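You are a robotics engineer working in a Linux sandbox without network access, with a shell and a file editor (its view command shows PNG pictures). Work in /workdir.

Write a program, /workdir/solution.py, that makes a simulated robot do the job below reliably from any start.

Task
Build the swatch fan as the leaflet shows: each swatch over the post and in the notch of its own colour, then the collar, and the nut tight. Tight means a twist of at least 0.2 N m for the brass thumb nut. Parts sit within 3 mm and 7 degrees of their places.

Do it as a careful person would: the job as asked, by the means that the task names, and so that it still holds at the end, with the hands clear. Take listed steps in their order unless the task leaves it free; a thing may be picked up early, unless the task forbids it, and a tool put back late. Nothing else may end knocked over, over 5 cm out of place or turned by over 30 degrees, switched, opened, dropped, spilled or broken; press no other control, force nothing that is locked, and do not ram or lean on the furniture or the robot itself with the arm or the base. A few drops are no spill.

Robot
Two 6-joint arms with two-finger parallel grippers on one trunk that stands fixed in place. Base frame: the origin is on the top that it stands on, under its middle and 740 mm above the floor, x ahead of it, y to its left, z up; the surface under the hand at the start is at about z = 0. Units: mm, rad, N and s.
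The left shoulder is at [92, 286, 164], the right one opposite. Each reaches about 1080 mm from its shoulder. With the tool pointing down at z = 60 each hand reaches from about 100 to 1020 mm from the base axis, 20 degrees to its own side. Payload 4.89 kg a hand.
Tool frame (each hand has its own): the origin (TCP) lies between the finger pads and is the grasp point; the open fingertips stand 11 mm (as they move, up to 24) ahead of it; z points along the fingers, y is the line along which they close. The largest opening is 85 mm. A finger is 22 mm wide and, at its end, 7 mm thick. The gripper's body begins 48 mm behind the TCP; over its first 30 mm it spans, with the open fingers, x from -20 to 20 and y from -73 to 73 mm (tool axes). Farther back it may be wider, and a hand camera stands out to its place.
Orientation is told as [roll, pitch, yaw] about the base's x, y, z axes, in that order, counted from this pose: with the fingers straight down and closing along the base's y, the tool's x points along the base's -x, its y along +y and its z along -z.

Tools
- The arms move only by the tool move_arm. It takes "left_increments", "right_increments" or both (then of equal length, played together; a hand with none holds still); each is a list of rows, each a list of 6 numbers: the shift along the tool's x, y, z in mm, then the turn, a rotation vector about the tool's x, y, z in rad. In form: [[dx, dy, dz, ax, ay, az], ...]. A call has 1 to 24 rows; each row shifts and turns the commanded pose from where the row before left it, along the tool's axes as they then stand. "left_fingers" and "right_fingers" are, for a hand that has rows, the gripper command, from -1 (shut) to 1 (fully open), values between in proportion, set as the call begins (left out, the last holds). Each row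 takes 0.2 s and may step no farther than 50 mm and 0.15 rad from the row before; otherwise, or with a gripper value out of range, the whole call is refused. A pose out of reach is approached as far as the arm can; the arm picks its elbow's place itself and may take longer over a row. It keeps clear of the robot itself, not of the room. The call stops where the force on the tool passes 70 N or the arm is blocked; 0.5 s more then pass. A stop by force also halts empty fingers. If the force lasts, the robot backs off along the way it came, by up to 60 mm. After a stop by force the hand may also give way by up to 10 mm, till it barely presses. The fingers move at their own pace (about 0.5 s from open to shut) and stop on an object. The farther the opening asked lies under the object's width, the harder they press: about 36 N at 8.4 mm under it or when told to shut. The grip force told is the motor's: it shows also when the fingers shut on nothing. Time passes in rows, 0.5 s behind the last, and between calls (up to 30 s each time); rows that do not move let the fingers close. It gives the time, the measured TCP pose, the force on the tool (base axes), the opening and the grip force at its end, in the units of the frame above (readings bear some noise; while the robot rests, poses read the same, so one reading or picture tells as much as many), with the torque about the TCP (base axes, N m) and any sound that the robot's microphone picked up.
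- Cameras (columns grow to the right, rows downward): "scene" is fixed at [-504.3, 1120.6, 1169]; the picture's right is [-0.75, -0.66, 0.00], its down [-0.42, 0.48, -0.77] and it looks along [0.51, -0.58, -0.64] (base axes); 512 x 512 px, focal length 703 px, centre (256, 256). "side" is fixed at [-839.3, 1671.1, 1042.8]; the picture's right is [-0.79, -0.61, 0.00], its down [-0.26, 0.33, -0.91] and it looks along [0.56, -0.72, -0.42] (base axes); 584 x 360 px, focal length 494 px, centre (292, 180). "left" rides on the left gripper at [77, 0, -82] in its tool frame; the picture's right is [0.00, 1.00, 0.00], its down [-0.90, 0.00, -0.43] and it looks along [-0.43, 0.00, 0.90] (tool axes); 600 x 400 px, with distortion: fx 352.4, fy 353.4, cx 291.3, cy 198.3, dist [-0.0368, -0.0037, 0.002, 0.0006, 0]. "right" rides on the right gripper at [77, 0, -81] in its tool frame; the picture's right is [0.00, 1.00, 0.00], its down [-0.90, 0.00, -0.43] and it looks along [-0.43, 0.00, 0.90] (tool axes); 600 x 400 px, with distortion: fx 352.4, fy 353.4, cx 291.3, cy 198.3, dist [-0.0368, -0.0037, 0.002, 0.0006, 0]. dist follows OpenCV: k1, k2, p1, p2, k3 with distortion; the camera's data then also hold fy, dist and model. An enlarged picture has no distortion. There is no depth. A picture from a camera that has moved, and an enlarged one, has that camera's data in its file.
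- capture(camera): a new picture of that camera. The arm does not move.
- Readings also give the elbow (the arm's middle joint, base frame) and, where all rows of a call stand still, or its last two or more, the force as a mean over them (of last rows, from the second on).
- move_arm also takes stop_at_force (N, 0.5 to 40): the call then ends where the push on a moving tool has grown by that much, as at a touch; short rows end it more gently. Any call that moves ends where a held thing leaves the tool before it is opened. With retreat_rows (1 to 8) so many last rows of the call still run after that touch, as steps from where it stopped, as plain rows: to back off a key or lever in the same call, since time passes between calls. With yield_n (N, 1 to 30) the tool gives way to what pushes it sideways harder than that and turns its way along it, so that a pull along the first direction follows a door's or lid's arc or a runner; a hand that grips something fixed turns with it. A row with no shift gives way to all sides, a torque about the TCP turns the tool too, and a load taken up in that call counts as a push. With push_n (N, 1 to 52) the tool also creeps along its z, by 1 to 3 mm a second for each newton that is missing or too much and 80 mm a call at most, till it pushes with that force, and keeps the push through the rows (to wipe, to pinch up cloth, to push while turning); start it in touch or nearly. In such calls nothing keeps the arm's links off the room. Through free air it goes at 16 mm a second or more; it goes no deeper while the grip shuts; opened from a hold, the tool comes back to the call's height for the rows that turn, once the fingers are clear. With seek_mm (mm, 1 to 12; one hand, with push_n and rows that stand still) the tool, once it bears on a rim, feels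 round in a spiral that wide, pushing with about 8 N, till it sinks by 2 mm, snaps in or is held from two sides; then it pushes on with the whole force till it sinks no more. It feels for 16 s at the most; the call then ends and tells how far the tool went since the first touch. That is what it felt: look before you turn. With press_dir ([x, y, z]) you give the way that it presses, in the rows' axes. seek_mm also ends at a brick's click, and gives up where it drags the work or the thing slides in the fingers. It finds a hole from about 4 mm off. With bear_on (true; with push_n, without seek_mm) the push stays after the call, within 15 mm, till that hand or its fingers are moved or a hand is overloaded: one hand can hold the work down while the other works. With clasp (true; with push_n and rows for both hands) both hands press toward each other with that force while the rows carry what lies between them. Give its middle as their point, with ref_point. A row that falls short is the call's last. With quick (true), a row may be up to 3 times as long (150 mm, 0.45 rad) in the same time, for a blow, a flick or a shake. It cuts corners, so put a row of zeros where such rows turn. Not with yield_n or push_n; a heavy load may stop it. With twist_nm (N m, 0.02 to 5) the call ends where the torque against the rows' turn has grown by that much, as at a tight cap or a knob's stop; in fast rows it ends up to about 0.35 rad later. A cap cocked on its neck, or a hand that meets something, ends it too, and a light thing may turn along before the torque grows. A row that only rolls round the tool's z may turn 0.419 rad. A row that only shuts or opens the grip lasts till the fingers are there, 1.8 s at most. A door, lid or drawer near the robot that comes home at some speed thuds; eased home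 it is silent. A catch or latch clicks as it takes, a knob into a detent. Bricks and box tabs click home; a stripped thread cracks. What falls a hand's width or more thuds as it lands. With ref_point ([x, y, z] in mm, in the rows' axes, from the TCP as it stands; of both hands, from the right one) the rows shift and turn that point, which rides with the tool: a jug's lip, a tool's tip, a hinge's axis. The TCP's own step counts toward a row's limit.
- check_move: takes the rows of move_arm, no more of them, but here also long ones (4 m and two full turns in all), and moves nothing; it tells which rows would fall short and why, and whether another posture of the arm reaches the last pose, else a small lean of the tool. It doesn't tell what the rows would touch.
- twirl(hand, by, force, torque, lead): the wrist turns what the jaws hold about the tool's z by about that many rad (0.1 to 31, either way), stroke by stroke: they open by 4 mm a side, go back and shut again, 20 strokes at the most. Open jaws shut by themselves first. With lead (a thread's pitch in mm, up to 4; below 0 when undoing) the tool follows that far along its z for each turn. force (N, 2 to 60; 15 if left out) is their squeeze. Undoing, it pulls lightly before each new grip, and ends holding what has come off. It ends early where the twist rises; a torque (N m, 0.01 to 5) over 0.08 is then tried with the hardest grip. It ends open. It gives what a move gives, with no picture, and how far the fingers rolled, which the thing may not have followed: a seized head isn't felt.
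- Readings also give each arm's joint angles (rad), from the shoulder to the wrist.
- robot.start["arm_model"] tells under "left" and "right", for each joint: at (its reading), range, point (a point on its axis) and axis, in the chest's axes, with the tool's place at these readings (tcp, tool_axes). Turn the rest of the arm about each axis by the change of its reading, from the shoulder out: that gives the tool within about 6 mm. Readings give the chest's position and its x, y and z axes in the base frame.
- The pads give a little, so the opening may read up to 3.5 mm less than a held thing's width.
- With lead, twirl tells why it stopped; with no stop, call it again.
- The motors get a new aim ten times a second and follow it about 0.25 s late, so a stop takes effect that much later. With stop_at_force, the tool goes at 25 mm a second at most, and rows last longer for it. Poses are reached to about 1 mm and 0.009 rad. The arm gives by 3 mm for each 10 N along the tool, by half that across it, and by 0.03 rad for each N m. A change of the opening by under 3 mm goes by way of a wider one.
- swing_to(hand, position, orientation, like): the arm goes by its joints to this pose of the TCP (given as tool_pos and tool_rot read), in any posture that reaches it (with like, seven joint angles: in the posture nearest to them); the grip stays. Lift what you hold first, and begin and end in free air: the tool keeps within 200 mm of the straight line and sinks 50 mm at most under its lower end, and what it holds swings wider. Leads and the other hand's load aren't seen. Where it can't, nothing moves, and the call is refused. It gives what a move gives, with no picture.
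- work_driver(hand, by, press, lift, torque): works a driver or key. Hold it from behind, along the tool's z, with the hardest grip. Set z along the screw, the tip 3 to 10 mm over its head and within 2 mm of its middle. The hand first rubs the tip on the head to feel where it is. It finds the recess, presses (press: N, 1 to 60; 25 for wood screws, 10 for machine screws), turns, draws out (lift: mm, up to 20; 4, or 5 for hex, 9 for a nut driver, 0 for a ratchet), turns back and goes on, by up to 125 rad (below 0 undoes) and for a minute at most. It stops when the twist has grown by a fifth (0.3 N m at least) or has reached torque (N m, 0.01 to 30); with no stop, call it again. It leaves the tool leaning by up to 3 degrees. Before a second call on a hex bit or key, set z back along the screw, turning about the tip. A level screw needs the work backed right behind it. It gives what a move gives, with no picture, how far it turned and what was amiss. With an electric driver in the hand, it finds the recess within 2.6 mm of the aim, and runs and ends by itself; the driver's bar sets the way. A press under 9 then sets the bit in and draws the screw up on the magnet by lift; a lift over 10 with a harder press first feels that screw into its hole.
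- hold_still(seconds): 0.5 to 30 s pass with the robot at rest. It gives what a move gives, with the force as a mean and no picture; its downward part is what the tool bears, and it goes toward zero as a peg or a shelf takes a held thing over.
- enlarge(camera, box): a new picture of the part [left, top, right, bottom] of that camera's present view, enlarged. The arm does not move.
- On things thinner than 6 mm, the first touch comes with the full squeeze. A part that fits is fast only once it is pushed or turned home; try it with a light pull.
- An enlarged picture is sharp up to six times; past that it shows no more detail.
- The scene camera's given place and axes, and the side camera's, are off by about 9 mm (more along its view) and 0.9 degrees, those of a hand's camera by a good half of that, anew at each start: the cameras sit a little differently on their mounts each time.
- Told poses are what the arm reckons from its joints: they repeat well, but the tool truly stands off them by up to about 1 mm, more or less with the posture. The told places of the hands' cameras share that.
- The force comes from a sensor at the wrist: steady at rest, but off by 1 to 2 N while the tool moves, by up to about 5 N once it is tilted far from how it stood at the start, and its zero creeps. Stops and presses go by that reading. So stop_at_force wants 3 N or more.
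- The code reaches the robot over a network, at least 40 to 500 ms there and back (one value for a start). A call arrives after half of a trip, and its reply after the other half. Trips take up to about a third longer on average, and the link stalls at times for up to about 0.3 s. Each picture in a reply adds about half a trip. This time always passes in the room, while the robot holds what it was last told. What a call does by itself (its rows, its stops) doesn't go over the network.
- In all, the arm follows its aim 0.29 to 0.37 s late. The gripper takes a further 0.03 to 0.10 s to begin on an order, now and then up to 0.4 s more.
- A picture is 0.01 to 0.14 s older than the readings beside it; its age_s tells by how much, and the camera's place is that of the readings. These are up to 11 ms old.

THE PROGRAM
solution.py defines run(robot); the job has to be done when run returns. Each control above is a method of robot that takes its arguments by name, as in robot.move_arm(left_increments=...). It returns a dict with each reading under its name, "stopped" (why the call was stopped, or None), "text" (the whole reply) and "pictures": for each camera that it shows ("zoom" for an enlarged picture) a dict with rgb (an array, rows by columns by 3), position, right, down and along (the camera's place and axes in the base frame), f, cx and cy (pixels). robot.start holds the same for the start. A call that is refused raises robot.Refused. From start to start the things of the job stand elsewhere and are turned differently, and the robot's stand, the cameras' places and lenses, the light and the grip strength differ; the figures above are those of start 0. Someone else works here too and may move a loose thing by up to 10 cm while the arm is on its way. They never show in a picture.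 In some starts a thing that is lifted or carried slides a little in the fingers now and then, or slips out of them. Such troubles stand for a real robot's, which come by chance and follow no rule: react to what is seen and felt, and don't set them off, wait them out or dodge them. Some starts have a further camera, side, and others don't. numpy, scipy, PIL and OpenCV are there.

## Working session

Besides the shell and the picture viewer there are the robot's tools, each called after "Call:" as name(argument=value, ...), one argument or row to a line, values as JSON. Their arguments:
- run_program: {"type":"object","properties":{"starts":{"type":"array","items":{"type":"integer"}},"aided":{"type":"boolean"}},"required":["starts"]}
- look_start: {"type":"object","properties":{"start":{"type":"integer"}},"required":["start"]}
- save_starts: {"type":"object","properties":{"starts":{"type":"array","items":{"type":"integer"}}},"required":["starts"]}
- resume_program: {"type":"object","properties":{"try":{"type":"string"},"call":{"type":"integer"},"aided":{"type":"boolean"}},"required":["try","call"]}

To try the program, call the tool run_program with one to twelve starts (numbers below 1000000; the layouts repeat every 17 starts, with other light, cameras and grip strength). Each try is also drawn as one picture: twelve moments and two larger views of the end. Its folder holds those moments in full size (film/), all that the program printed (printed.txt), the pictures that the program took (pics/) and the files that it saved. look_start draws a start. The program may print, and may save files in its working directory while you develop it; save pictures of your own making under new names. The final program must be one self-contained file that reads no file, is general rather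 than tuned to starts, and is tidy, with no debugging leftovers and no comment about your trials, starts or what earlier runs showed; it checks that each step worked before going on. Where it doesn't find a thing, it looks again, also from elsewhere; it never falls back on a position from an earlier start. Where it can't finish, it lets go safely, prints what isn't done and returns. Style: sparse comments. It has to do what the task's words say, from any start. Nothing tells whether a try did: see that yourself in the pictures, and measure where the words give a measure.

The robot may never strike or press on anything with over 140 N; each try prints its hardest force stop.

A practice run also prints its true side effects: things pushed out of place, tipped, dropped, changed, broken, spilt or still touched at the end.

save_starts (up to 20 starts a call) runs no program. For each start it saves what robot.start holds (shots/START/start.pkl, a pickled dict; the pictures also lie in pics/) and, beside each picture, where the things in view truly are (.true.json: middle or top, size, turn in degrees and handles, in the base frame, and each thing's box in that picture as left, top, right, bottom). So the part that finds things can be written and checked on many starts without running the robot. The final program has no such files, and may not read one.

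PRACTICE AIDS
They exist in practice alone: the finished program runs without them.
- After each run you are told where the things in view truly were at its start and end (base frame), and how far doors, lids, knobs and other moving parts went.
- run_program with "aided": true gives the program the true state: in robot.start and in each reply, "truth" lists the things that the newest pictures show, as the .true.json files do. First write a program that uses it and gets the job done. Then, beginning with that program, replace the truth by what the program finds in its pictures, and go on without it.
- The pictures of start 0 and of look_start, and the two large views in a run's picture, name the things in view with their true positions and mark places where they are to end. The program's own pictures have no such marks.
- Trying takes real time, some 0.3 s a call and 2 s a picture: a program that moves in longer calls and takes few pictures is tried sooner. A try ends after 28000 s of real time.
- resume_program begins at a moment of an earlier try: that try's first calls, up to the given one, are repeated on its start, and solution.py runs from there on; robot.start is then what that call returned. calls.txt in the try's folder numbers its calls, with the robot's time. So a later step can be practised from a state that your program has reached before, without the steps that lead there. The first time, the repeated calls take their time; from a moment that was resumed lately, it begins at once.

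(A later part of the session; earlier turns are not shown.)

```bash
cd /workdir; cat dev/arm.py dev/parts.py
```

```text
DOWN = np.diag([-1.0, 1.0, -1.0])
CAMERA = (76.9, 0.0, -81.9)
WRIST, SIDEWAYS, UPPER_ARM, FOREARM, TWIST_LIMIT = 242.0, 133.3, 425.0, 392.2, 3.02
CEILING, LEVEL, ROOM = 295.0, 112.0, 45.0
PITCH = 1.0


class Setback(Exception):
    """A step went wrong, and may be tried again."""


def tool_rot(yaw, pitch=0.0):
    return about_z(yaw) @ turn([0, pitch, 0]) @ DOWN


def lean_of(axis):
    """The shortest turn that takes straight up to this axis."""
    v = np.cross(UP, axis)
    return v / max(norm(v), 1e-9) * math.atan2(norm(v), axis[2])


def tilt_of(axis):
    return math.acos(np.clip(axis[2], -1, 1))


def yaw_of(rot):
    level = turn(-lean_of(rot[:, 2])) @ rot
    return math.atan2(level[1, 0], level[0, 0])


def apart(a, b):
    return norm(a[:3, 3] - b[:3, 3]), norm(rotvec(a[:3, :3].T @ b[:3, :3]))


def tip_ahead(width):
    return math.sqrt(57.5 ** 2 - (width / 2 - 6.6) ** 2) - 33.6


def pad_model(width):
    m, tip, facing = Model(1.0), tip_ahead(width), unit(np.array([1.0, 0, -1]))
    for s in (-1, 1):
        face, inner, outer = s * (width / 2 + np.array([0.12, 1.39, 6.46]))
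        rear, bend = tip - 37.8, tip - 5.5
        m.lines([(11.17, inner, bend), (11.17, inner, rear), (11.17, outer, rear), (11.17, outer, bend)], facing)
        m.lines([(-11.17, face, rear), (-11.17, face, bend)], facing)
        m.lines([(-5.6, face, tip), (5.6, face, tip)], facing)
        m.lines([(10.17, face, tip - 2.36), (10.17, outer, tip - 2.36)], facing)
    return m


def hand_model(width):
    m, tip = Model(50), tip_ahead(width)
    for s in (-1, 1):
        for x, out, z0, z1 in ((11.6, 7.5, tip - 39, tip + 0.5), (8, 14, tip - 39, tip - 8), (20, 75, -70, tip - 36)):
            y = sorted((s * (width / 2 - 0.3), s * (width / 2 + out)))
            m.solid(rect(-x, x, *y, z0), rect(-x, x, *y, z1), weights=(0, 0, 0))
    return m


@cache
def hand_points(width):
    """Points on the outside of the fingers, the gripper's body and the camera."""
    tip = tip_ahead(width)
    layers = [(5.6, 0, 7, 0), (11, 0, 7, 3), (11, 0, 14, 9), (11, 0, 16, 20), (14, 0, 28, 38), (20, 0, 55, 60)]
    points = [(x, s * (width / 2 + y), tip - back) for half, y0, y1, back in layers for s in (-1, 1)
              for x in np.linspace(-half, half, 5) for y in np.linspace(y0, y1, 4)]
    return np.vstack([points, rect(60, 105, -25, 25, -66), rect(-75, 105, -25, 25, -80), ring(45, -90, 8)])


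class Arm:
    """pose is where the tool stands, aim where it was told to go, camera the camera's frame on the tool."""

    def __init__(self, robot, side):
        self.robot, self.side = robot, side
        self.out = 1.0 if side == "left" else -1.0
        self.base = np.array(robot.start["arm_model"][side]["point"][0]) + robot.start["chest position"]
        self.room, self.front = ROOM, 400.0
        self.bias = np.zeros(3)
        self.read(robot.start)
        self.aim = self.pose
        self.lens = View(robot.start["pictures"][side])
        self.white = self.lens.white
        told = inv(self.pose) @ self.lens.told
        self.camera = self.nominal = frame(told[:3, :3], CAMERA + told[:3, 2] * (told[:3, 2] @ (told[:3, 3] - CAMERA)))
        self.camera_fit, self.camera_wanted = 0.0, 0.9
        self.load = self.held = None
        self.crowded = False

    def read(self, reply):
        side = self.side
        rot = Rotation.from_euler("xyz", reply[side + "_tool_rot"]).as_matrix() @ DOWN
        self.pose = frame(rot, self.bias + reply[side + "_tool_pos"])
        self.width = reply[side + "_width"]
        self.reply = reply

    def call(self, control, **arguments):
        try:
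            return getattr(self.robot, control)(**arguments)
        except self.robot.Refused as refusal:
            raise Setback(f"{control} was refused: {refusal}") from refusal

    def heading(self, T):
        d = (T[:3, 3] - WRIST * T[:3, 2] - self.base)[:2]
        return math.atan2(d[1], d[0]) + self.out * math.asin(min(1.0, SIDEWAYS / norm(d)))

    def twist(self, T):
        return wrap(yaw_of(T[:3, :3] @ DOWN) - self.heading(T))

    def radius(self, T):
        return norm((T[:3, 3] - WRIST * T[:3, 2] - self.base)[:2])

    def outreach(self, T):
        """How far the elbow or the wrist stands out beside the arm's base; infinite where the joints fall short."""
        ahead = math.sqrt(max(self.radius(T) ** 2 - SIDEWAYS ** 2, 0)) - 100
        rise = T[2, 3] - WRIST * T[2, 2] - self.base[2]
        stretch = math.hypot(ahead, rise)
        if ahead < 35 or not 125 < stretch < 795 or abs(self.twist(T)) > TWIST_LIMIT:
            return math.inf
        bend = math.acos((UPPER_ARM ** 2 + stretch ** 2 - FOREARM ** 2) / (2 * UPPER_ARM * stretch))
        elbow = UPPER_ARM * math.cos(math.atan2(rise, ahead) + bend)
        return max(d * self.out * math.sin(self.heading(T)) for d in (elbow, ahead))

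    def reaches(self, T, slack=0.0):
        """Whether the arm has room for this pose, with the hand over the work and clear of the leaflet beyond it."""
        return self.outreach(T) < self.room + slack and np.max(carry(T, hand_points(40)) @ [1, 0, -0.5]) < self.front + slack

    def can(self, poses):
        poses = [T for T in poses if sum(apart(T, self.aim)) > 0.01]
        slack = 10 + np.clip(self.outreach(self.aim) - self.room, 0, 200)
        if not all(self.reaches(T, slack) for T in poses):
            return False
        try:
            reply = self.robot.check_move(**{self.side + "_increments": self.rows(poses or [self.aim], 2000, math.pi)})
        except self.robot.Refused:
            return False
        self.crowded |= "other arm" in reply["text"]
        return "fall short" not in reply["text"]

    def rows(self, poses, step, swing=0.14):
        rows, at = [], self.aim
        for T in poses:
            shift, spin = T[:3, 3] - at[:3, 3], rotvec(at[:3, :3].T @ T[:3, :3])
            n = max(1, math.ceil(norm(shift) / step), math.ceil(norm(spin) / swing))
            rows += [np.r_[(at[:3, :3] @ turn(spin * i / n)).T @ shift / n, spin / n].tolist() for i in range(n)]
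            at = T
        return rows

    def play(self, poses, step=40.0, swing=0.14, rest=1, **options):
        """Goes through these poses; tells whether the tool got there unhindered."""
        goal = poses[-1] if poses else self.aim
        rows = self.rows(poses, step, swing) + [[0.0] * 6] * rest
        for i in range(0, len(rows), 24):
            self.read(self.call("move_arm", **{self.side + "_increments": rows[i:i + 24]}, **options))
            if self.reply["stopped"]:
                break
        gap, angle = apart(self.pose, goal)
        arrived = gap < 6 + 0.02 * norm((goal - self.aim)[:3, 3]) and angle < 0.05 and not self.reply["stopped"]
        line = (goal - self.aim)[:3, 3]
        if arrived:
            self.aim = goal
        elif len(poses) == 1 and angle < 0.05 and line.any() and "stop_at_force" in options:
            self.aim = shifted(goal, unit(line) * (unit(line) @ (self.pose - goal)[:3, 3]))
        else:
            self.aim = self.pose
        if self.load and self.width < self.load.width - 4.5:
            part, self.load = self.load, None
            part.T = self.pose @ self.held
            raise Setback(f"the {part.name} slipped out of the fingers")
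        return arrived

    def move(self, poses, step=40.0, **options):
        if not self.play(poses, step, **options):
            raise Setback(f"the {self.side} arm did not get through")

    def trust(self, share):
        """Takes this share of the gap between aim and pose as an error in the aim, the rest as the joints' sticking."""
        lag = rotvec(self.pose[:3, :3] @ self.aim[:3, :3].T)
        self.aim = frame(turn(share * lag) @ self.aim[:3, :3], self.aim[:3, 3] + share * (self.pose - self.aim)[:3, 3])

    def outside(self, pos):
        """This place, moved to where the hand can turn clear of the mast, the arm's base and what stands ahead."""
        near = max(240, self.base[0] + math.sqrt(max(310 ** 2 - (pos[1] - self.base[1]) ** 2, 0)))
        far = max(near, self.front + 0.5 * pos[2] - 115)
        places = [np.r_[x, pos[1:]] for x in np.linspace(np.clip(pos[0], near, far), far, 8)]
        return min(places, key=lambda p: max(self.room, self.outreach(self.posed(p, np.zeros(3), 0.0))))

    def posed(self, pos, lean, twist):
        rot = turn(lean)
        return frame(rot @ tool_rot(self.heading(frame(rot @ DOWN, pos)) + twist), pos)

    def route(self, a, b, level=LEVEL):
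        """Up, out from the robot, across while the wrist turns within its range, in again and down."""
        up, over = (shifted(T, UP * max(0.0, level - T[2, 3])) for T in (a, b))
        if norm((over - up)[:2, 3]) < 70 and abs(self.twist(over) - self.twist(up)) < 0.5:
            return [up, over, b]
        ends = []
        for T in (up, over):
            pos = self.outside(T[:3, 3])
            twist = self.twist(T) + self.heading(T) - self.heading(frame(T[:3, :3], pos))
            ends.append(np.r_[pos, lean_of(-T[:3, 2]), np.clip(twist, -2.9, 2.9)])
        return [up, *(self.posed(self.outside(x[:3]), x[3:6], x[6]) for x in np.linspace(*ends, 5)), over, b]

    def travel(self, T, level=LEVEL):
        up, *across, over, _ = self.route(self.aim, T, level)
        self.move([up, up, *across, over, over, T], rest=2)

    def reach_any(self, poses):
        """Goes to the first of these poses that the arm can get to."""
        for T in poses:
            if self.can(self.route(self.aim, T)):
                self.travel(T)
                return True
        return False

    def berths(self):
        """Poses out of the other arm's way."""
        found = []
        for heading in self.out * np.array([0.5, 1.85, 0.25, 0.0]):
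            ways = [(r, heading - self.out * math.asin(SIDEWAYS / r)) for r in (420, 350)]
            poses = [frame(tool_rot(heading), np.r_[(self.base + r * about_z(a)[:, 0])[:2], 250]) for r, a in ways]
            found += [T for T in poses if self.reaches(T)][:1]
        return found

    def park(self, anew=False):
        """Goes to a berth, or on to the next one."""
        berths = self.berths()
        here = [i for i, T in enumerate(berths) if apart(self.aim, T)[0] < 5]
        if here and anew:
            self.reach_any(berths[here[0] + 1:] + berths[:here[0]])
        if not here and not self.reach_any(berths):
            raise Setback(f"the {self.side} arm cannot get out of the way")

    def rise(self, axis):
        if self.aim[2, 3] < LEVEL - 1:
            self.move([shifted(self.aim, axis * (LEVEL - self.aim[2, 3]))], step=12)

    def fingers(self, width):
        self.play([], rest=3, **{self.side + "_fingers": float(np.clip(width / 42.5 - 1, -1, 1))})

    def twirl(self, by, torque):
        """Screws on by up to this angle; tells whether the twist rose."""
        self.read(self.call("twirl", hand=self.side, by=by, lead=PITCH, torque=torque))
        self.aim = self.pose
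        return bool(self.reply["stopped"])

    def torque(self):
        return -np.dot(self.reply[self.side + "_moment"], self.pose[:3, 2])

    def wrench(self, torque, push):
        """Turns what lies between the fingers bit by bit, up to this twist; returns the most that it bore."""
        idle = []
        for _ in range(4):
            self.play([])
            idle.append(self.torque())
        self.fingers(0)
        felt = [0.0, 0.0, 0.0]
        while len(felt) < 36 and np.mean(felt[-3:]) < torque:
            self.play([self.aim @ frame(about_z(0.025))], swing=0.01, rest=2, **(dict(push_n=push) if push else {}))
            felt.append(self.torque() - np.mean(idle))
        self.fingers(self.width + 12)
        self.aim = self.pose
        return np.convolve(felt, np.ones(3) / 3).max()

    def look(self, points=None, margin=0.0):
        """A picture of the whole view, or enlarged on these points."""
        mount = inv(self.nominal) @ self.camera
        if points is None:
            view = View(self.call("capture", camera=self.side)["pictures"][self.side], mount)
            self.white = view.white
        else:
            points, T, size = np.atleast_2d(points), self.pose @ self.camera, self.lens.size
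            px = self.lens.pixels(points, T)
            pad = margin * self.lens.f[0] / norm(points.mean(0) - T[:3, 3])
            half = size * np.clip(np.max((np.ptp(px, axis=0) / 2 + pad) / size), 1 / 12, 0.5)
            mid = np.clip((px.min(0) + px.max(0)) / 2, half, size - half)
            box = [int(round(v)) for v in np.r_[mid - half, mid + half]]
            view = View(self.call("enlarge", camera=self.side, box=box)["pictures"]["zoom"], mount, self.white)
        seen = view.told @ inv(self.nominal)
        self.bias, self.pose = self.bias + (seen - self.pose)[:3, 3], seen
        view.cover.add(hand_model(self.width), self.pose)
        return view

    def ready(self):
        """Opens an empty hand for a look, and learns the camera's mount till that is known well."""
        if not self.load:
            if self.width < 80:
                self.fingers(85)
            if self.camera_fit < self.camera_wanted:
                self.camera_wanted -= 0.015
                self.find_camera()

    def viewpoints(self, target, distance=300.0, unlike=None):
        """Poses that show this place above the fingers, the handiest first; from another side than the view unlike."""
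        sight = self.camera[:3, 3] + distance * unit(self.camera[:3, :3] @ [0, -0.17, 1])
        found = []
        for pitch in (0.0, -0.3, 0.35, 0.7):
            for yaw in np.arange(12) * math.pi / 6:
                rot = tool_rot(yaw, pitch)
                T = frame(rot, target - rot @ sight)
                alike = unit(unlike.eye - target) @ unit((T @ self.camera)[:3, 3] - target) if unlike else 0.0
                if alike < 0.92 and T[2, 3] < CEILING and self.reaches(T):
                    found.append((abs(self.twist(T) - self.twist(self.aim)) + 8 * abs(pitch) + 50 * max(0, alike - 0.78), T))
        return [T for _, T in sorted(found, key=lambda f: f[0])]

    def find_camera(self):
        """Finds how the camera sits on its mount from pictures of the open fingers."""
        pads, spread = pad_model(self.width), [6, 6, 6, 0.015, 0.015, 0.015]
        wide = self.look()
        wide.cover = Model()
        guesses = slide(wide, pads, [shifted(self.pose, d * wide.T[:3, 2]) for d in range(-28, 29, 2)], 20, keep=8)
        guesses = [fit([wide], pads, T, spread, (1.5, 1, 0.7, 0.5, 0.4))[0] for T, _ in guesses]
        corners = pads.edges[:, :3]
        views = [self.look(carry(guesses[0], corners[s * corners[:, 1] > 0]), 6) for s in (-1, 1)]
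        for view in views:
            view.cover = Model()
        T, quality = best(fit(views, pads, T, spread, (0.8, 0.6, 0.4, 0.3, 0.3)) for T in guesses)
        if quality > self.camera_fit:
            self.camera, self.camera_fit = inv(T) @ view.T, quality


COLOURS = ["red", "orange", "yellow", "green", "blue", "purple"]
BOARD, RAIL, BOSS, POST, HUB = 6.0, 15.0, 18.0, 68.0, 5.0


def notch_frame(k, z=0.0):
    return frame(about_z(math.radians(50 - 20 * k)), [0, 0, z])


def post_model():
    m = Model(1.0).solid(ring(2.85, BOSS), ring(2.85, 51.2), weights=(0, 1, 0))
    m.solid(ring(3.02, 51.2), ring(3.02, POST - 1), weights=(0.5, 1, 0))
    return m.solid(ring(3.02, POST - 1), ring(2.03, POST), weights=(0, 0, 1))


def stand_model():
    m = Model(1.5).add(post_model(), np.eye(4))
    front = [(104.7 * math.cos(a), 104.7 * math.sin(a)) for a in np.radians(np.linspace(-65.8, 65.8, 19))]
    back = [(30.6 * math.cos(a) - 1, 30.6 * math.sin(a)) for a in np.radians(np.linspace(138.4, 221.6, 7))]
    m.solid(flat(front + back, 0), flat(front + back, 9.4), weights=(0.1, 0.1, 0.2))
    m.solid(ring(12, 10), ring(12, BOSS))
    for k in range(6):
        floor = 17.1 + HUB * k
        block = Model(1.5).solid(rect(72, 82, -9.7, 9.7, 10), rect(72, 82, -9.7, 9.7, floor), weights=(1, 1, 0.3))
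        for y in ((-9.7, -6.75), (6.75, 9.7)):
            block.solid(rect(72, 82, *y, floor), rect(72, 82, *y, floor + 4.95), weights=(0, 0.5, 0.2))
        m.add(block, notch_frame(k))
    return m


def washer_model(height):
    return Model().solid(ring(11.07, 0), ring(11.07, height), weights=(1, 1, 2)).circle(3.29, height, 2)


def swatch_model(colour):
    half = [(98.3, 4.6), (100, 6.8), (103, 8.4), (115, 8.5), (120, 8.1), (125, 6.8), (129, 4.8), (133.1, 1.1)]
    nail = [(x, -y) for x, y in half] + half[::-1]
    m = washer_model(HUB).body(flat(nail, 0.5), flat(nail, 4.5), colour, 0.5)
    return m.body(rect(9, 99, -6, 6, 1), rect(9, 99, -6, 6, 4.1), colour, 0.4)


def nut_model():
    m = Model().solid(ring(6, 0), ring(6, 4), weights=(0, 0, 0))
    m.solid(ring(13, 4, 12, math.pi / 12), ring(13, 13, 12, math.pi / 12), weights=(1, 0.5, 2))
    return m.circle(3.29, 13, 2)


def probe(points, tint, weight):
    return np.c_[points, np.full(len(points), TINTS.index(tint)), np.full(len(points), weight)]


def swatch_probes(colour):
    stem = [(x, y * (-1) ** i) for i, x in enumerate(range(15, 128, 4)) for y in [3.5 if x < 122 else 0]]
    flanks = [(x, y) for x in range(20, 130, 15) for y in (-13, 13)] + [(139, 0), (145, 0)]
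    hub = ring(7.5, HUB, 8)
    return np.vstack([probe(flat(stem + [(110, 6), (110, -6)], 4), colour, 1), probe(flat(flanks, 4), colour, -1.5),
                      probe(hub, colour, -1), probe(hub, "pale", 1), probe([(0, 0, HUB)], "pale", -2)])


def stand_probes():
    rows = [probe(flat([(-20, 0), (0, 35), (0, -35), (40, 0), (45, 40), (45, -40), (96, 0)], 10), "dark", 0.5)]
    for k, colour in enumerate(COLOURS):
        notch = notch_frame(k, 17.1 + HUB * k)
        inside = [(77, 0, 0), (74, 3, 0), (80, -3, 0), (77, 8, 4), (77, -8, 4)]
        rows += [probe(carry(notch, inside), colour, 1), probe(carry(notch, [(77, 20, 0), (77, -20, 0)]), colour, -1)]
    return np.vstack(rows)
```

```bash
cd /workdir; cat dev/things.py
```

```text
class Thing:
    """T is where it was last seen; outline is what a close-up of it has to show."""

    spread = np.array([4, 4, 4, 0.05, 0.05, 0.05])
    pivot = (0, 0, 0)
    yaws = [0.0]
    sure, plain = 0.45, 0.75

    def __init__(self, name, model, outline):
        self.name, self.model, self.outline = name, model, np.array(outline, float)
        self.T = None
        self.ruled_out = []

    def points(self):
        return carry(self.T, self.outline)

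    def spot(self, views, allowed, taken, lies):
        """Its rough pose from its colours, or None."""
        found = []
        for heights, tilt in lies:
            found.append(search(views, self.probes, heights, tilt, allowed))
            if found[-1][1] > 0.72:
                break
        T, score = best(found)
        return T if score > 0.5 else None

    def guesses(self, views):
        middle = self.points().mean(0)
        found = [search(views, self.probes, *lie, lambda p: norm(p - middle, axis=-1) < 90) for lie in self.lies]
        found = [T for T, score in found if score > 0.35]
        return found + [P for T in found for P, _ in slide(views[-1], self.model, depths(views[-1], T, 12), 6, keep=2)]

    def resembles(self, views, T):
        x = np.r_[T[:3, 3], Rotation.from_matrix(T[:3, :3]).as_euler("ZYX")]
        return likeness(views, self.probes, x[None])[0] > 0.25

    def near(self, views, T, spread, reach=4.0, slack=1e-3):
        """Its pose and the quality of the fit, where it is known to within reach (mm)."""
        slid = slide(views[-1], self.model, [T @ frame(about_z(yaw)) for yaw in self.yaws], reach)
        return best(fit(views, self.model, P, spread, (2, 1.2, 0.7, 0.4, 0.3), self.pivot, slack) for P in [T] + [P for P, _ in slid])

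    def match(self, views, scene):
        """Its pose in these close-ups and the quality of the fit, 0 where it is not in them."""
        among = [view.among(scene) for view in views]
        spread = self.spread * ([1, 1, 1, 0.1, 0.1, 1] if len(views) == 1 else 1)
        T, quality = self.near(among, self.T, spread, slack=0.3)
        if quality < self.plain or not self.resembles(views, T):
            fits = [fit(among, self.model, P, spread, pivot=self.pivot, slack=0.3) for P in self.guesses(views)]
            T, quality = best(f for f in fits + [(T, quality)] if self.resembles(views, f[0]))
        for x in np.random.default_rng(0).normal(size=(8, 6)) * spread * 0.4:
            if 0 < quality < self.plain:
                start = T @ frame(pos=self.pivot) @ nudge(x) @ frame(pos=-np.array(self.pivot))
                T, quality = best([(T, quality), fit(among, self.model, start, spread, pivot=self.pivot, slack=0.3)])
        return T, quality


def depths(view, T, span):
    return [shifted(T, d * unit(T[:3, 3] - view.eye)) for d in np.arange(-span, span + 1, 6)]


class Stand(Thing):
    spread = np.array([4, 4, 4, 0.03, 0.03, 0.04])
    pivot = (35, 0, 20)
    lies = [((-1, 8), 0)]
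    sure, plain = 0.35, 0.55

    def __init__(self):
        super().__init__("stand", stand_model(), [(-30, 0, 0), (43, 95, 0), (43, -95, 0), (105, 0, 0), (0, 0, POST)])
        self.probes = stand_probes()
        self.top = post_model().solid(ring(12, 10), ring(12, BOSS))

    def take(self, part):
        edges = self.model.edges
        edges[(norm(edges[:, :2], axis=1) < 11.5) & (edges[:, 2] < part.seat[2, 3] + 0.1), 13] *= 0.05
        self.model.add(part.model, part.seat, 0.5)
        self.top = post_model().add(part.model, part.seat)


class Part(Thing):
    """A grip pinches it at one of pinches, with the fingertips depth beyond; seat is its place on the stand."""

    def grips(self, leans=(0.0, 0.25, -0.25, 0.5, -0.5, 0.75, -0.75)):
        """Tool poses in its own frame, each with how awkward it is."""
        for i, pinch in enumerate(self.pinches):
            for yaw in self.grip_yaws:
                for lean in leans:
                    grip = frame(tool_rot(yaw, lean), pinch) @ frame(pos=[0, 0, self.depth - tip_ahead(self.width)])
                    tool = (self.T @ grip)[:3, :3]
                    yield grip, 2 * i + 6 * abs(lean) + 8 * max(0, tilt_of(-tool[:, 2]) - 0.3) + 10 * abs(tool[2, 1])


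class Swatch(Part):
    width, depth = 12.0, 3.3
    pinches = [(r, 0, 2.3) for r in (30, 42, 54, 20)]
    grip_yaws, seat_yaws = [0.0, math.pi], [0.0]
    pivot = (30, 0, 2)
    spread = np.array([4, 4, 4, 0.1, 0.05, 0.05])
    lies = [((12, 17), 0), ((0, 75), 0.7)]

    def __init__(self, k):
        super().__init__(COLOURS[k] + " swatch", swatch_model(COLOURS[k]), [(-11, 0, 0), (133, 0, 0)])
        self.probes, self.seat = swatch_probes(COLOURS[k]), notch_frame(k, BOSS + HUB * k)

    def sits(self, off):
        hub, stem = carry(off, [(0, 0, 0), (77, 0, 0)])
        return norm(hub[:2]) < 2 and abs(hub[2]) < 2.5 and abs(stem[1]) < 2 and abs(stem[2]) < 2.5


class Washer(Part):
    """The collar or the nut: round, with a hole through its middle."""

    grip_yaws = seat_yaws = list(np.arange(12) * math.pi / 6)
    lies = None

    def __init__(self, name, model, height):
        super().__init__(name, model, ring(13, height / 2, 4))
        self.height, self.pivot = height, (0, 0, height / 2)

    def resembles(self, views, T):
        return True

    def stances(self, top):
        leans = [np.zeros(3)] + list(ring(0.65, 0, 8))
        return [frame(turn(lean), top) @ frame(pos=[0, 0, -self.height]) for lean in leans]

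    def brass(self, view, T):
        return view.tint(view.pixels(carry(T, ring(8, self.height))), TINTS.index("brass")).mean()

    def spot(self, views, allowed, taken, lies):
        found = []
        for view in views:
            for place in holes(view, BOARD + self.height):
                known = [view.on_level(view.pixels(p), place[2]) for p in taken + self.ruled_out]
                if allowed(place) and all(norm(p - place) > 16 for p in known):
                    for T, score in slide(view, self.model, self.stances(place), 2):
                        found.append((T, score + self.shine * self.brass(view, T)))
        T, score = best(found)
        return T if score > 0.28 else None

    def guesses(self, views):
        top = frame(pos=carry(self.T, (0, 0, self.height)))
        return [P for view in views
                for P, _ in slide(view, self.model, [T for at in depths(view, top, 48) for T in self.stances(at[:3, 3])], 14, 5)]

    def sits(self, off):
        return norm(off[:2, 3]) < 2 and self.sunk < off[2, 3] < 2.2 and tilt_of(off[:3, 2]) < 0.14


class Collar(Washer):
    width, depth, pinches = 22.0, 2.5, [(0, 0, 4)]
    spread = np.array([4, 4, 4, 0.08, 0.08, 1e-4])
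    seat, sunk, shine = frame(pos=[0, 0, BOSS + 6 * HUB]), -2.5, -0.3

    def __init__(self):
        super().__init__("collar", washer_model(8), 8.0)


class Nut(Washer):
    width, depth, pinches = 25.0, 5.5, [(0, 0, 8.5)]
    spread = np.array([4, 4, 4, 0.08, 0.08, 0.3])
    yaws = list(np.radians([0, 5, 10, 15, -10, -5]))
    seat, sunk, shine = frame(pos=[0, 0, 62]), -8.5, 0.3

    def __init__(self):
        super().__init__("nut", nut_model(), 13.0)
```

```bash
cd /workdir; cat dev/job.py
```

```text
TIGHT = 0.2


class Job:
    def __init__(self, robot):
        self.arms = [Arm(robot, side) for side in ("left", "right")]
        self.stand, self.collar, self.nut = Stand(), Collar(), Nut()
        self.swatches = [Swatch(k) for k in range(len(COLOURS))]
        self.loose = self.swatches + [self.collar, self.nut]
        self.homes, self.span = [], (-500.0, 500.0)
        self.active = self.arms[1]

    def known(self, *without):
        return [t for t in [self.stand] + self.loose if t.T is not None and t not in without]

    def scene(self, *without):
        scene = Model()
        for thing in self.known(*without):
            if not any(arm.load is thing for arm in self.arms):
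                scene.add(thing.model, thing.T, 0)
        return scene

    def bound(self):
        """Keeps the arms to where the stand and the swatches have been found."""
        self.homes = [swatch.T for swatch in self.swatches if swatch.T is not None]
        y = np.vstack([thing.points() for thing in self.known(self.collar, self.nut)])[:, 1]
        self.span = y.min(), y.max()
        for arm, spare in zip(self.arms, (500, 230)):
            arm.room = max(ROOM, np.max(arm.out * (y - arm.base[1])) + spare)
            if self.homes:
                arm.front = np.median([carry(T, self.swatches[0].outline)[:, 0].max() for T in self.homes]) + 50

    def within(self, p):
        return (p[..., 0] < self.active.front) & (p[..., 1] > self.span[0] - 200) & (p[..., 1] < self.span[1] + 200)

    def use(self, arm, anew=False):
        self.arms[arm is self.arms[0]].park(anew)
        self.active, arm.crowded = arm, False

    def by_handiness(self, y):
        return sorted(self.arms, key=lambda arm: -arm.out * y - 100 * (arm is self.active) - 2000 * bool(arm.load))

    def draw_back(self):
        for arm in sorted(self.arms, key=lambda arm: arm.out * arm.pose[1, 3]):
            x, y, z = arm.pose[:3, 3]
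            arm.play([frame(arm.pose[:3, :3], [at, y, min(z, CEILING)]) for at in (x, 360)])
            arm.park()

    def look_over(self, y, across=False):
        """Two wide views of the work top at this y."""
        views = []
        for x, z, pitch in ((350, 290, 0.0), (280, 270, 0.44)):
            for arm in sorted(self.arms, key=lambda arm: -arm.out * y):
                yaws = [0.0, math.pi / 2 * arm.out * (pitch == 0)][::-1 if across else 1]
                poses = [frame(tool_rot(yaw, pitch), [x + d, y, z]) for d in (0, 50, 100) for yaw in yaws]
                poses = list(filter(arm.reaches, poses))
                if poses:
                    self.use(arm)
                    if arm.reach_any(poses):
                        arm.ready()
                        views.append(arm.look())
                        break
        return views

    def explore(self):
        """Looks over the work top, going on outward as far as the stand and the swatches lie."""
        views, visited, stations = [], [], [-200, 200]
        while stations:
            visited += stations
            views += [view for y in stations for view in self.look_over(y)]
            for thing in [self.stand] + self.swatches:
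                thing.T = thing.spot(views, lambda p: p[..., 0] < 900, [], thing.lies[:1])
            if self.known():
                self.bound()
            stations = [y for y in self.span if len(self.known()) <= len(self.swatches) and all(abs(y - done) > 100 for done in visited)]
        if not self.homes:
            raise Setback("no swatches are to be seen")
        self.find([self.collar, self.nut], views)

    def survey(self, thing, attempt):
        low, high = self.span
        stations = [(low + high) / 2, low + 50, high - 50] if attempt % 2 else [low + 130, high - 130]
        self.find([thing], [view for y in stations for view in self.look_over(y, attempt % 2)])

    def find(self, things, views):
        for thing in things:
            T = thing.spot(views, self.within, self.holes_taken(thing), thing.lies)
            thing.T = thing.T if T is None else T

    def holes_taken(self, thing):
        return [carry(t.T, (0, 0, getattr(t, "height", HUB))) for t in self.known(thing, self.stand)]

    def face(self, thing, unlike=None):
        """Brings a hand's camera to bear on this thing."""
        target = thing.points().mean(0)
        for arm in self.by_handiness(target[1]):
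            poses = arm.viewpoints(target, unlike=unlike)
            if poses:
                self.use(arm)
                if arm.reach_any(poses):
                    arm.ready()
                    return arm
        raise Setback(f"no hand gets a view of the {thing.name}")

    def inspect(self, thing, unlike=None):
        """Measures the pose of a thing from two sides; returns the views, and whether it is there."""
        arm, scene, last = self.face(thing, unlike), self.scene(thing), thing.T
        views = [arm.look(thing.points(), 25)]
        T, quality = thing.match(views, scene)
        if quality < thing.sure:
            middle = thing.points().mean(0)
            T = thing.spot([arm.look()], lambda p: self.within(p) & (norm((p - middle)[..., :2], axis=-1) < 170),
                           self.holes_taken(thing), thing.lies)
            if T is not None:
                thing.T = T
                views = [arm.look(thing.points(), 25)]
                T, quality = thing.match(views, scene)
        if quality > 0.7 * thing.sure:
            thing.T = T
            arm = self.face(thing, views[0])
            views.append(arm.look(thing.points(), 25))
            T, quality = thing.match(views, scene)
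        thing.T = last
        if len(views) < 2 or quality < thing.sure:
            return views, False
        if thing is self.stand:
            for part in self.known(thing):
                if self.at_post(part):
                    part.T = T @ inv(last) @ part.T
        thing.T = T
        if thing is not self.stand and self.at_post(thing):
            among = [view.among(self.scene(self.stand)) for view in views]
            S, quality = fit(among, self.stand.model, self.stand.T, [2, 2, 2, 0.002, 0.002, 0.02], pivot=(0, 0, 30))
            self.stand.T = S if quality > self.stand.sure else self.stand.T
        return views, True

    def at_post(self, part):
        return norm(carry(inv(self.stand.T), part.T[:3, 3])[:2]) < 12

    def locate(self, thing):
        views = [None]
        for attempt in range(4):
            if attempt >= 2 or thing.T is None:
                self.survey(thing, attempt)
            if thing.T is not None:
                views, there = self.inspect(thing, views[0])
                if there:
                    return views
                thing.ruled_out += [thing.points().mean(0)] * (attempt > 0)
        thing.ruled_out = []
        raise Setback(f"the {thing.name} is nowhere to be seen")

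    def way_in(self, part, held, yaw):
        """The tool's poses beside the post, over it and at the seat, for a part held so."""
        seat = self.stand.T @ part.seat @ frame(about_z(yaw))
        over = seat @ frame(pos=[0, 0, POST + 8 - part.seat[2, 3]]) @ inv(held)
        hub = held[0, 3]
        aside = [hub - 40, -24, 0] if hub < -10 else [-max(24, 40 - hub), 0, 0]
        shift = over[:3, :3] @ aside
        return [shifted(over, shift - seat[:3, 2] * (seat[:3, 2] @ shift)), over, seat @ inv(held)]

    def seat_yaws(self, arm, part, held):
        """The turns of the part on the post that this arm's joints allow, the handiest first."""
        if tilt_of(-held[:3, 2]) > 0.3:
            return []
        ways = {yaw: self.way_in(part, held, yaw) for yaw in part.seat_yaws}
        return sorted((yaw for yaw, way in ways.items() if all(map(arm.reaches, way))), key=lambda y: abs(arm.twist(ways[y][0])))

    def seat_yaw(self, arm, part, held):
        for yaw in self.seat_yaws(arm, part, held):
            aside, *rest = self.way_in(part, held, yaw)
            if arm.can(arm.route(arm.aim, aside) + rest):
                return yaw
        return None

    def clearance(self, scene, tool, width, floor):
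        points = carry(tool, hand_points(width) - [0, 0, 2])
        return min(scene.room(points), points[:, 2].min() - floor)

    def plan(self, part, grips):
        """An arm and a grip for this part: one that takes it to the post if there is any, else one to relay it."""
        scene, floor = self.scene(part), min(BOARD, part.T[2, 3])
        grips = [(cost + 5 * max(0, -self.clearance(scene, part.T @ grip, part.width + 12, floor)), grip)
                 for grip, cost in grips]
        for direct, worst in ((True, 1.4), (True, 8), (False, 40)):
            for arm in self.by_handiness((part.T[1, 3] + self.stand.T[1, 3]) / 2):
                usable = [(cost + 0.3 * abs(arm.twist(part.T @ grip)) + 3 * (grip[0, 0] > 0 and part in self.swatches), grip)
                          for cost, grip in grips if cost < worst and arm.reaches(part.T @ grip)
                          and (not direct or self.seat_yaws(arm, part, inv(grip)))]
                usable = [grip for _, grip in sorted(usable, key=lambda u: u[0])[:14]]
                for anew in (False, True, True):
                    if not usable or anew and not arm.crowded:
                        break
                    self.use(arm, anew)
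                    for grip in usable:
                        if (arm.can(arm.route(arm.aim, self.hover(part, grip)) + [part.T @ grip])
                                and (not direct or self.seat_yaw(arm, part, inv(grip)) is not None)):
                            return arm, grip
        raise Setback(f"no hand gets at the {part.name}")

    def hover(self, part, grip, back=30.0):
        return part.T @ grip @ frame(pos=[0, 0, -back])

    def approach(self, part, grips):
        """Brings an open hand round this part, after a last look from just above it."""
        arm, grip = self.plan(part, grips)
        arm.fingers(part.width + 12)
        arm.travel(self.hover(part, grip))
        view = arm.look(carry(part.T, [(0, 0, 0), 1.7 * grip[:3, 3] * [1, 1, 0]]), 20).among(self.scene(part))
        arm.trust(0.7)
        T, quality = part.near([view], part.T, np.minimum(part.spread, [4, 4, 2, 0.01, 0.01, 1]), 10)
        if quality < part.sure:
            raise Setback(f"the {part.name} is no longer where it was")
        part.T = T
        arm.move([self.hover(part, grip, 8)], step=12)
        if not arm.play([part.T @ grip], step=1.5, stop_at_force=4):
            if (inv(arm.pose) @ part.T @ grip)[2, 3] > 2.2:
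                raise Setback(f"the fingers met something beside the {part.name}")
            arm.move([arm.aim @ frame(pos=[0, 0, -0.7])])
        return arm

    def pick(self, part):
        arm = self.approach(part, part.grips())
        held = inv(arm.pose) @ part.T
        arm.fingers(0)
        if abs(arm.width - part.width) > 3:
            arm.fingers(part.width + 12)
            raise Setback(f"the fingers did not get hold of the {part.name}")
        arm.load, arm.held = part, held
        arm.rise(self.stand.T[:3, 2])

    def sight(self, arm, part):
        """Measures, from beside the post, how the part sits in the fingers and just where the post stands."""
        stand = self.stand
        marks = np.vstack([(arm.pose @ arm.held)[:3, 3], carry(stand.T, [(0, 0, POST), part.seat[:3, 3]])])
        views = [arm.look(), arm.look(marks, 16)]
        arm.trust(0.5)
        spread = np.minimum(part.spread, [3, 1, 2, 0.03, 0.08, 0.03])
        grip = arm.pose @ frame(pos=[0, 0, tip_ahead(part.width) - part.depth])
        starts = [grip @ nudge([0, 0, 0, 0, a, 0]) @ inv(grip) @ arm.pose @ arm.held for a in (0, 0.1, -0.1, 0.25, -0.25)]
        T, quality = part.near(views, starts[0], spread)
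        if quality < 0.7:
            T, quality = best([(T, quality)] + [part.near(views, P, spread, 8) for P in starts])
        if quality < 0.4:
            raise Setback(f"the {part.name} is not to be made out in the fingers")
        arm.held = inv(arm.pose) @ T
        views = [view.among(Model().add(part.model, T, 0)) for view in views]
        S, _ = stand.near(views, stand.T, [2, 2, 1, 0.001, 0.001, 0.02])
        S, quality = fit(views[1:], stand.top, S, [1, 1, 0.01, 1e-4, 1e-4, 1e-4], (0.6, 0.4, 0.3, 0.3))
        if quality < 0.35:
            raise Setback("the post is no longer where it was")
        stand.T = S

    def thread(self, arm, part, yaw):
        """Lowers the held part over the post to its seat, with a small wiggle wherever it catches."""
        seat = self.stand.T @ part.seat @ frame(about_z(yaw))

        def at(z, x=0.0, y=0.0, spin=0.0):
            return seat @ frame(about_z(spin), [x, y, z]) @ inv(arm.held)

        arm.move([at(POST + 4 - part.seat[2, 3])], step=15)
        caught, catches, way = math.inf, 0, 0.0
        while catches < 6:
            free = arm.play([at(-2)], step=0.8, stop_at_force=4)
            x, y, z = (inv(seat) @ arm.pose @ arm.held)[:3, 3]
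            if free or z < 1.6:
                return seat
            if z < caught - 2:
                caught, catches, way = z, 0, math.atan2(-y, -x)
            catches += 2 if z + part.seat[2, 3] > POST - 2 else 1
            sweep = np.array([1.8 * math.cos(way), 1.8 * math.sin(way), 0.012 * (-1) ** catches])
            arm.move([at(z - 1.2, *k * sweep) for k in (0, 1, -1, 0)], step=0.5, swing=0.005)
            way += 2.0
        raise Setback(f"the {part.name} does not go down the post")

    def let_go(self, arm, T):
        part, arm.load = arm.load, None
        part.T = T
        arm.fingers(part.width + 8)
        arm.rise(self.stand.T[:3, 2])

    def spots(self, part):
        """Free places to lay this part down, in the row where the swatches lay, the handiest first."""
        middle = np.mean(self.homes, 0)[:, 3]
        row = [(d, T @ frame(pos=[0 if part in self.swatches else 43, d * np.sign((inv(T) @ middle)[1]), 0]))
               for T in self.homes for d in (0, 70, 120, 170)]
        scene, body = self.scene(part), np.linspace(*part.outline[[0, len(part.outline) // 2]], 12)
        row = [(2 * d + abs(T[1, 3] - self.stand.T[1, 3]), T) for d, T in row if scene.room(carry(T, body)) > 32]
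        return [T for _, T in sorted(row, key=lambda r: r[0])]

    def set_down(self, arm):
        part, scene = arm.load, self.scene()
        for spot in self.spots(part):
            tools = [spot @ frame(about_z(yaw)) @ inv(arm.held) for yaw in part.seat_yaws]
            for tool in sorted(tools, key=lambda T: abs(arm.twist(T))):
                above, below = shifted(tool, 8 * UP), shifted(tool, (-6 - spot[2, 3]) * UP)
                if self.clearance(scene, tool, part.width + 8, spot[2, 3] - 2) > 0 and arm.can(arm.route(arm.aim, above) + [below]):
                    arm.travel(above)
                    arm.play([below], step=1.0, stop_at_force=3)
                    return self.let_go(arm, arm.pose @ arm.held)
        raise Setback(f"there is no place to lay the {part.name} down")

    def deliver(self, arm, part):
        """Takes the held part to its seat, or else lays it down for a better grip; tells which."""
        yaw = self.seat_yaw(arm, part, arm.held)
        if yaw is not None:
            arm.travel(self.way_in(part, arm.held, yaw)[0])
            self.sight(arm, part)
            if tilt_of(-arm.held[:3, 2]) < 0.3:
                self.let_go(arm, self.thread(arm, part, yaw))
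                return True
        self.set_down(arm)
        return False

    def recover(self):
        self.active.rise(self.stand.T[:3, 2])
        self.locate(self.stand)

    def mount(self, part):
        placed, shaken, setbacks = False, False, 0
        for _ in range(16):
            try:
                if shaken:
                    self.recover()
                    shaken = False
                arm = next((arm for arm in self.arms if arm.load), None)
                if arm:
                    self.use(arm)
                    placed = self.deliver(arm, part) if setbacks < 3 else self.set_down(arm)
                    continue
                self.locate(part)
                if part.sits(inv(self.stand.T @ part.seat) @ part.T):
                    return
                if placed:
                    raise Setback(f"the {part.name} does not sit in its place")
                self.pick(part)
                setbacks = 0
            except Setback as setback:
                print(f"Trying again: {setback}.")
                placed, shaken, setbacks = False, True, setbacks + 1
        raise Setback(f"the {part.name} could not be put in its place")

    def at_nut(self):
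        nut, stand = self.nut, self.stand.T
        nut.T = frame(stand[:3, :3] @ about_z(yaw_of(stand[:3, :3].T @ nut.T[:3, :3])), nut.T[:3, 3])
        return self.approach(nut, nut.grips([0.0]))

    def screw(self):
        """Runs the nut down the post till the twist rises, and then feels how much it bears."""
        for _ in range(6):
            arm = self.at_nut()
            held = inv(arm.pose) @ self.nut.T
            rose = arm.twirl(15, TIGHT + 0.1)
            self.nut.T = arm.pose @ held
            arm.rise(self.stand.T[:3, 2])
            if rose:
                break
        borne = 0.0
        for push in (0, 6, 6):
            if rose and borne < TIGHT + 0.05:
                arm = self.at_nut()
                borne = max(borne, arm.wrench(TIGHT + 0.07, push))
                arm.rise(self.stand.T[:3, 2])
        return borne

    def tighten(self):
        for _ in range(4):
            self.mount(self.nut)
            try:
                borne = self.screw()
                self.locate(self.nut)
                gap = carry(inv(self.stand.T @ self.collar.seat), self.nut.T[:3, 3])[2] - self.collar.height
                if borne > TIGHT + 0.01 and gap < 2:
                    return borne
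                raise Setback(f"the nut bears {borne:.2f} N m and stands {gap:.1f} mm over the collar")
            except Setback as setback:
                print(f"Trying again: {setback}.")
                self.recover()
        raise Setback("the nut could not be made tight")

    def review(self):
        views = self.locate(self.stand)
        for swatch in self.swatches:
            if not swatch.resembles(views, self.stand.T @ swatch.seat):
                raise Setback(f"the {swatch.name} is not seen in its notch")

    def build(self):
        self.draw_back()
        self.explore()
        self.locate(self.stand)
        for part in self.swatches + [self.collar]:
            self.mount(part)
            self.loose.remove(part)
            self.stand.take(part)
        borne = self.tighten()
        self.loose.remove(self.nut)
        self.review()
        return borne

    def stand_down(self):
        for arm in sorted(self.arms, key=lambda arm: arm is not self.active):
            for step in (lambda: arm.rise(UP), lambda: arm.load and self.set_down(arm), arm.park):
                try:
                    step()
                except Setback as setback:
                    print(f"While clearing the hands: {setback}.")


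def run(robot):
    job = Job(robot)
    try:
        print(f"The fan is built, and the nut bore {job.build():.2f} N m.")
    except Setback as setback:
        print(f"Not finished: {setback}. Not done: {', '.join(part.name for part in job.loose) or 'the last check'}.")
    finally:
        job.stand_down()
```

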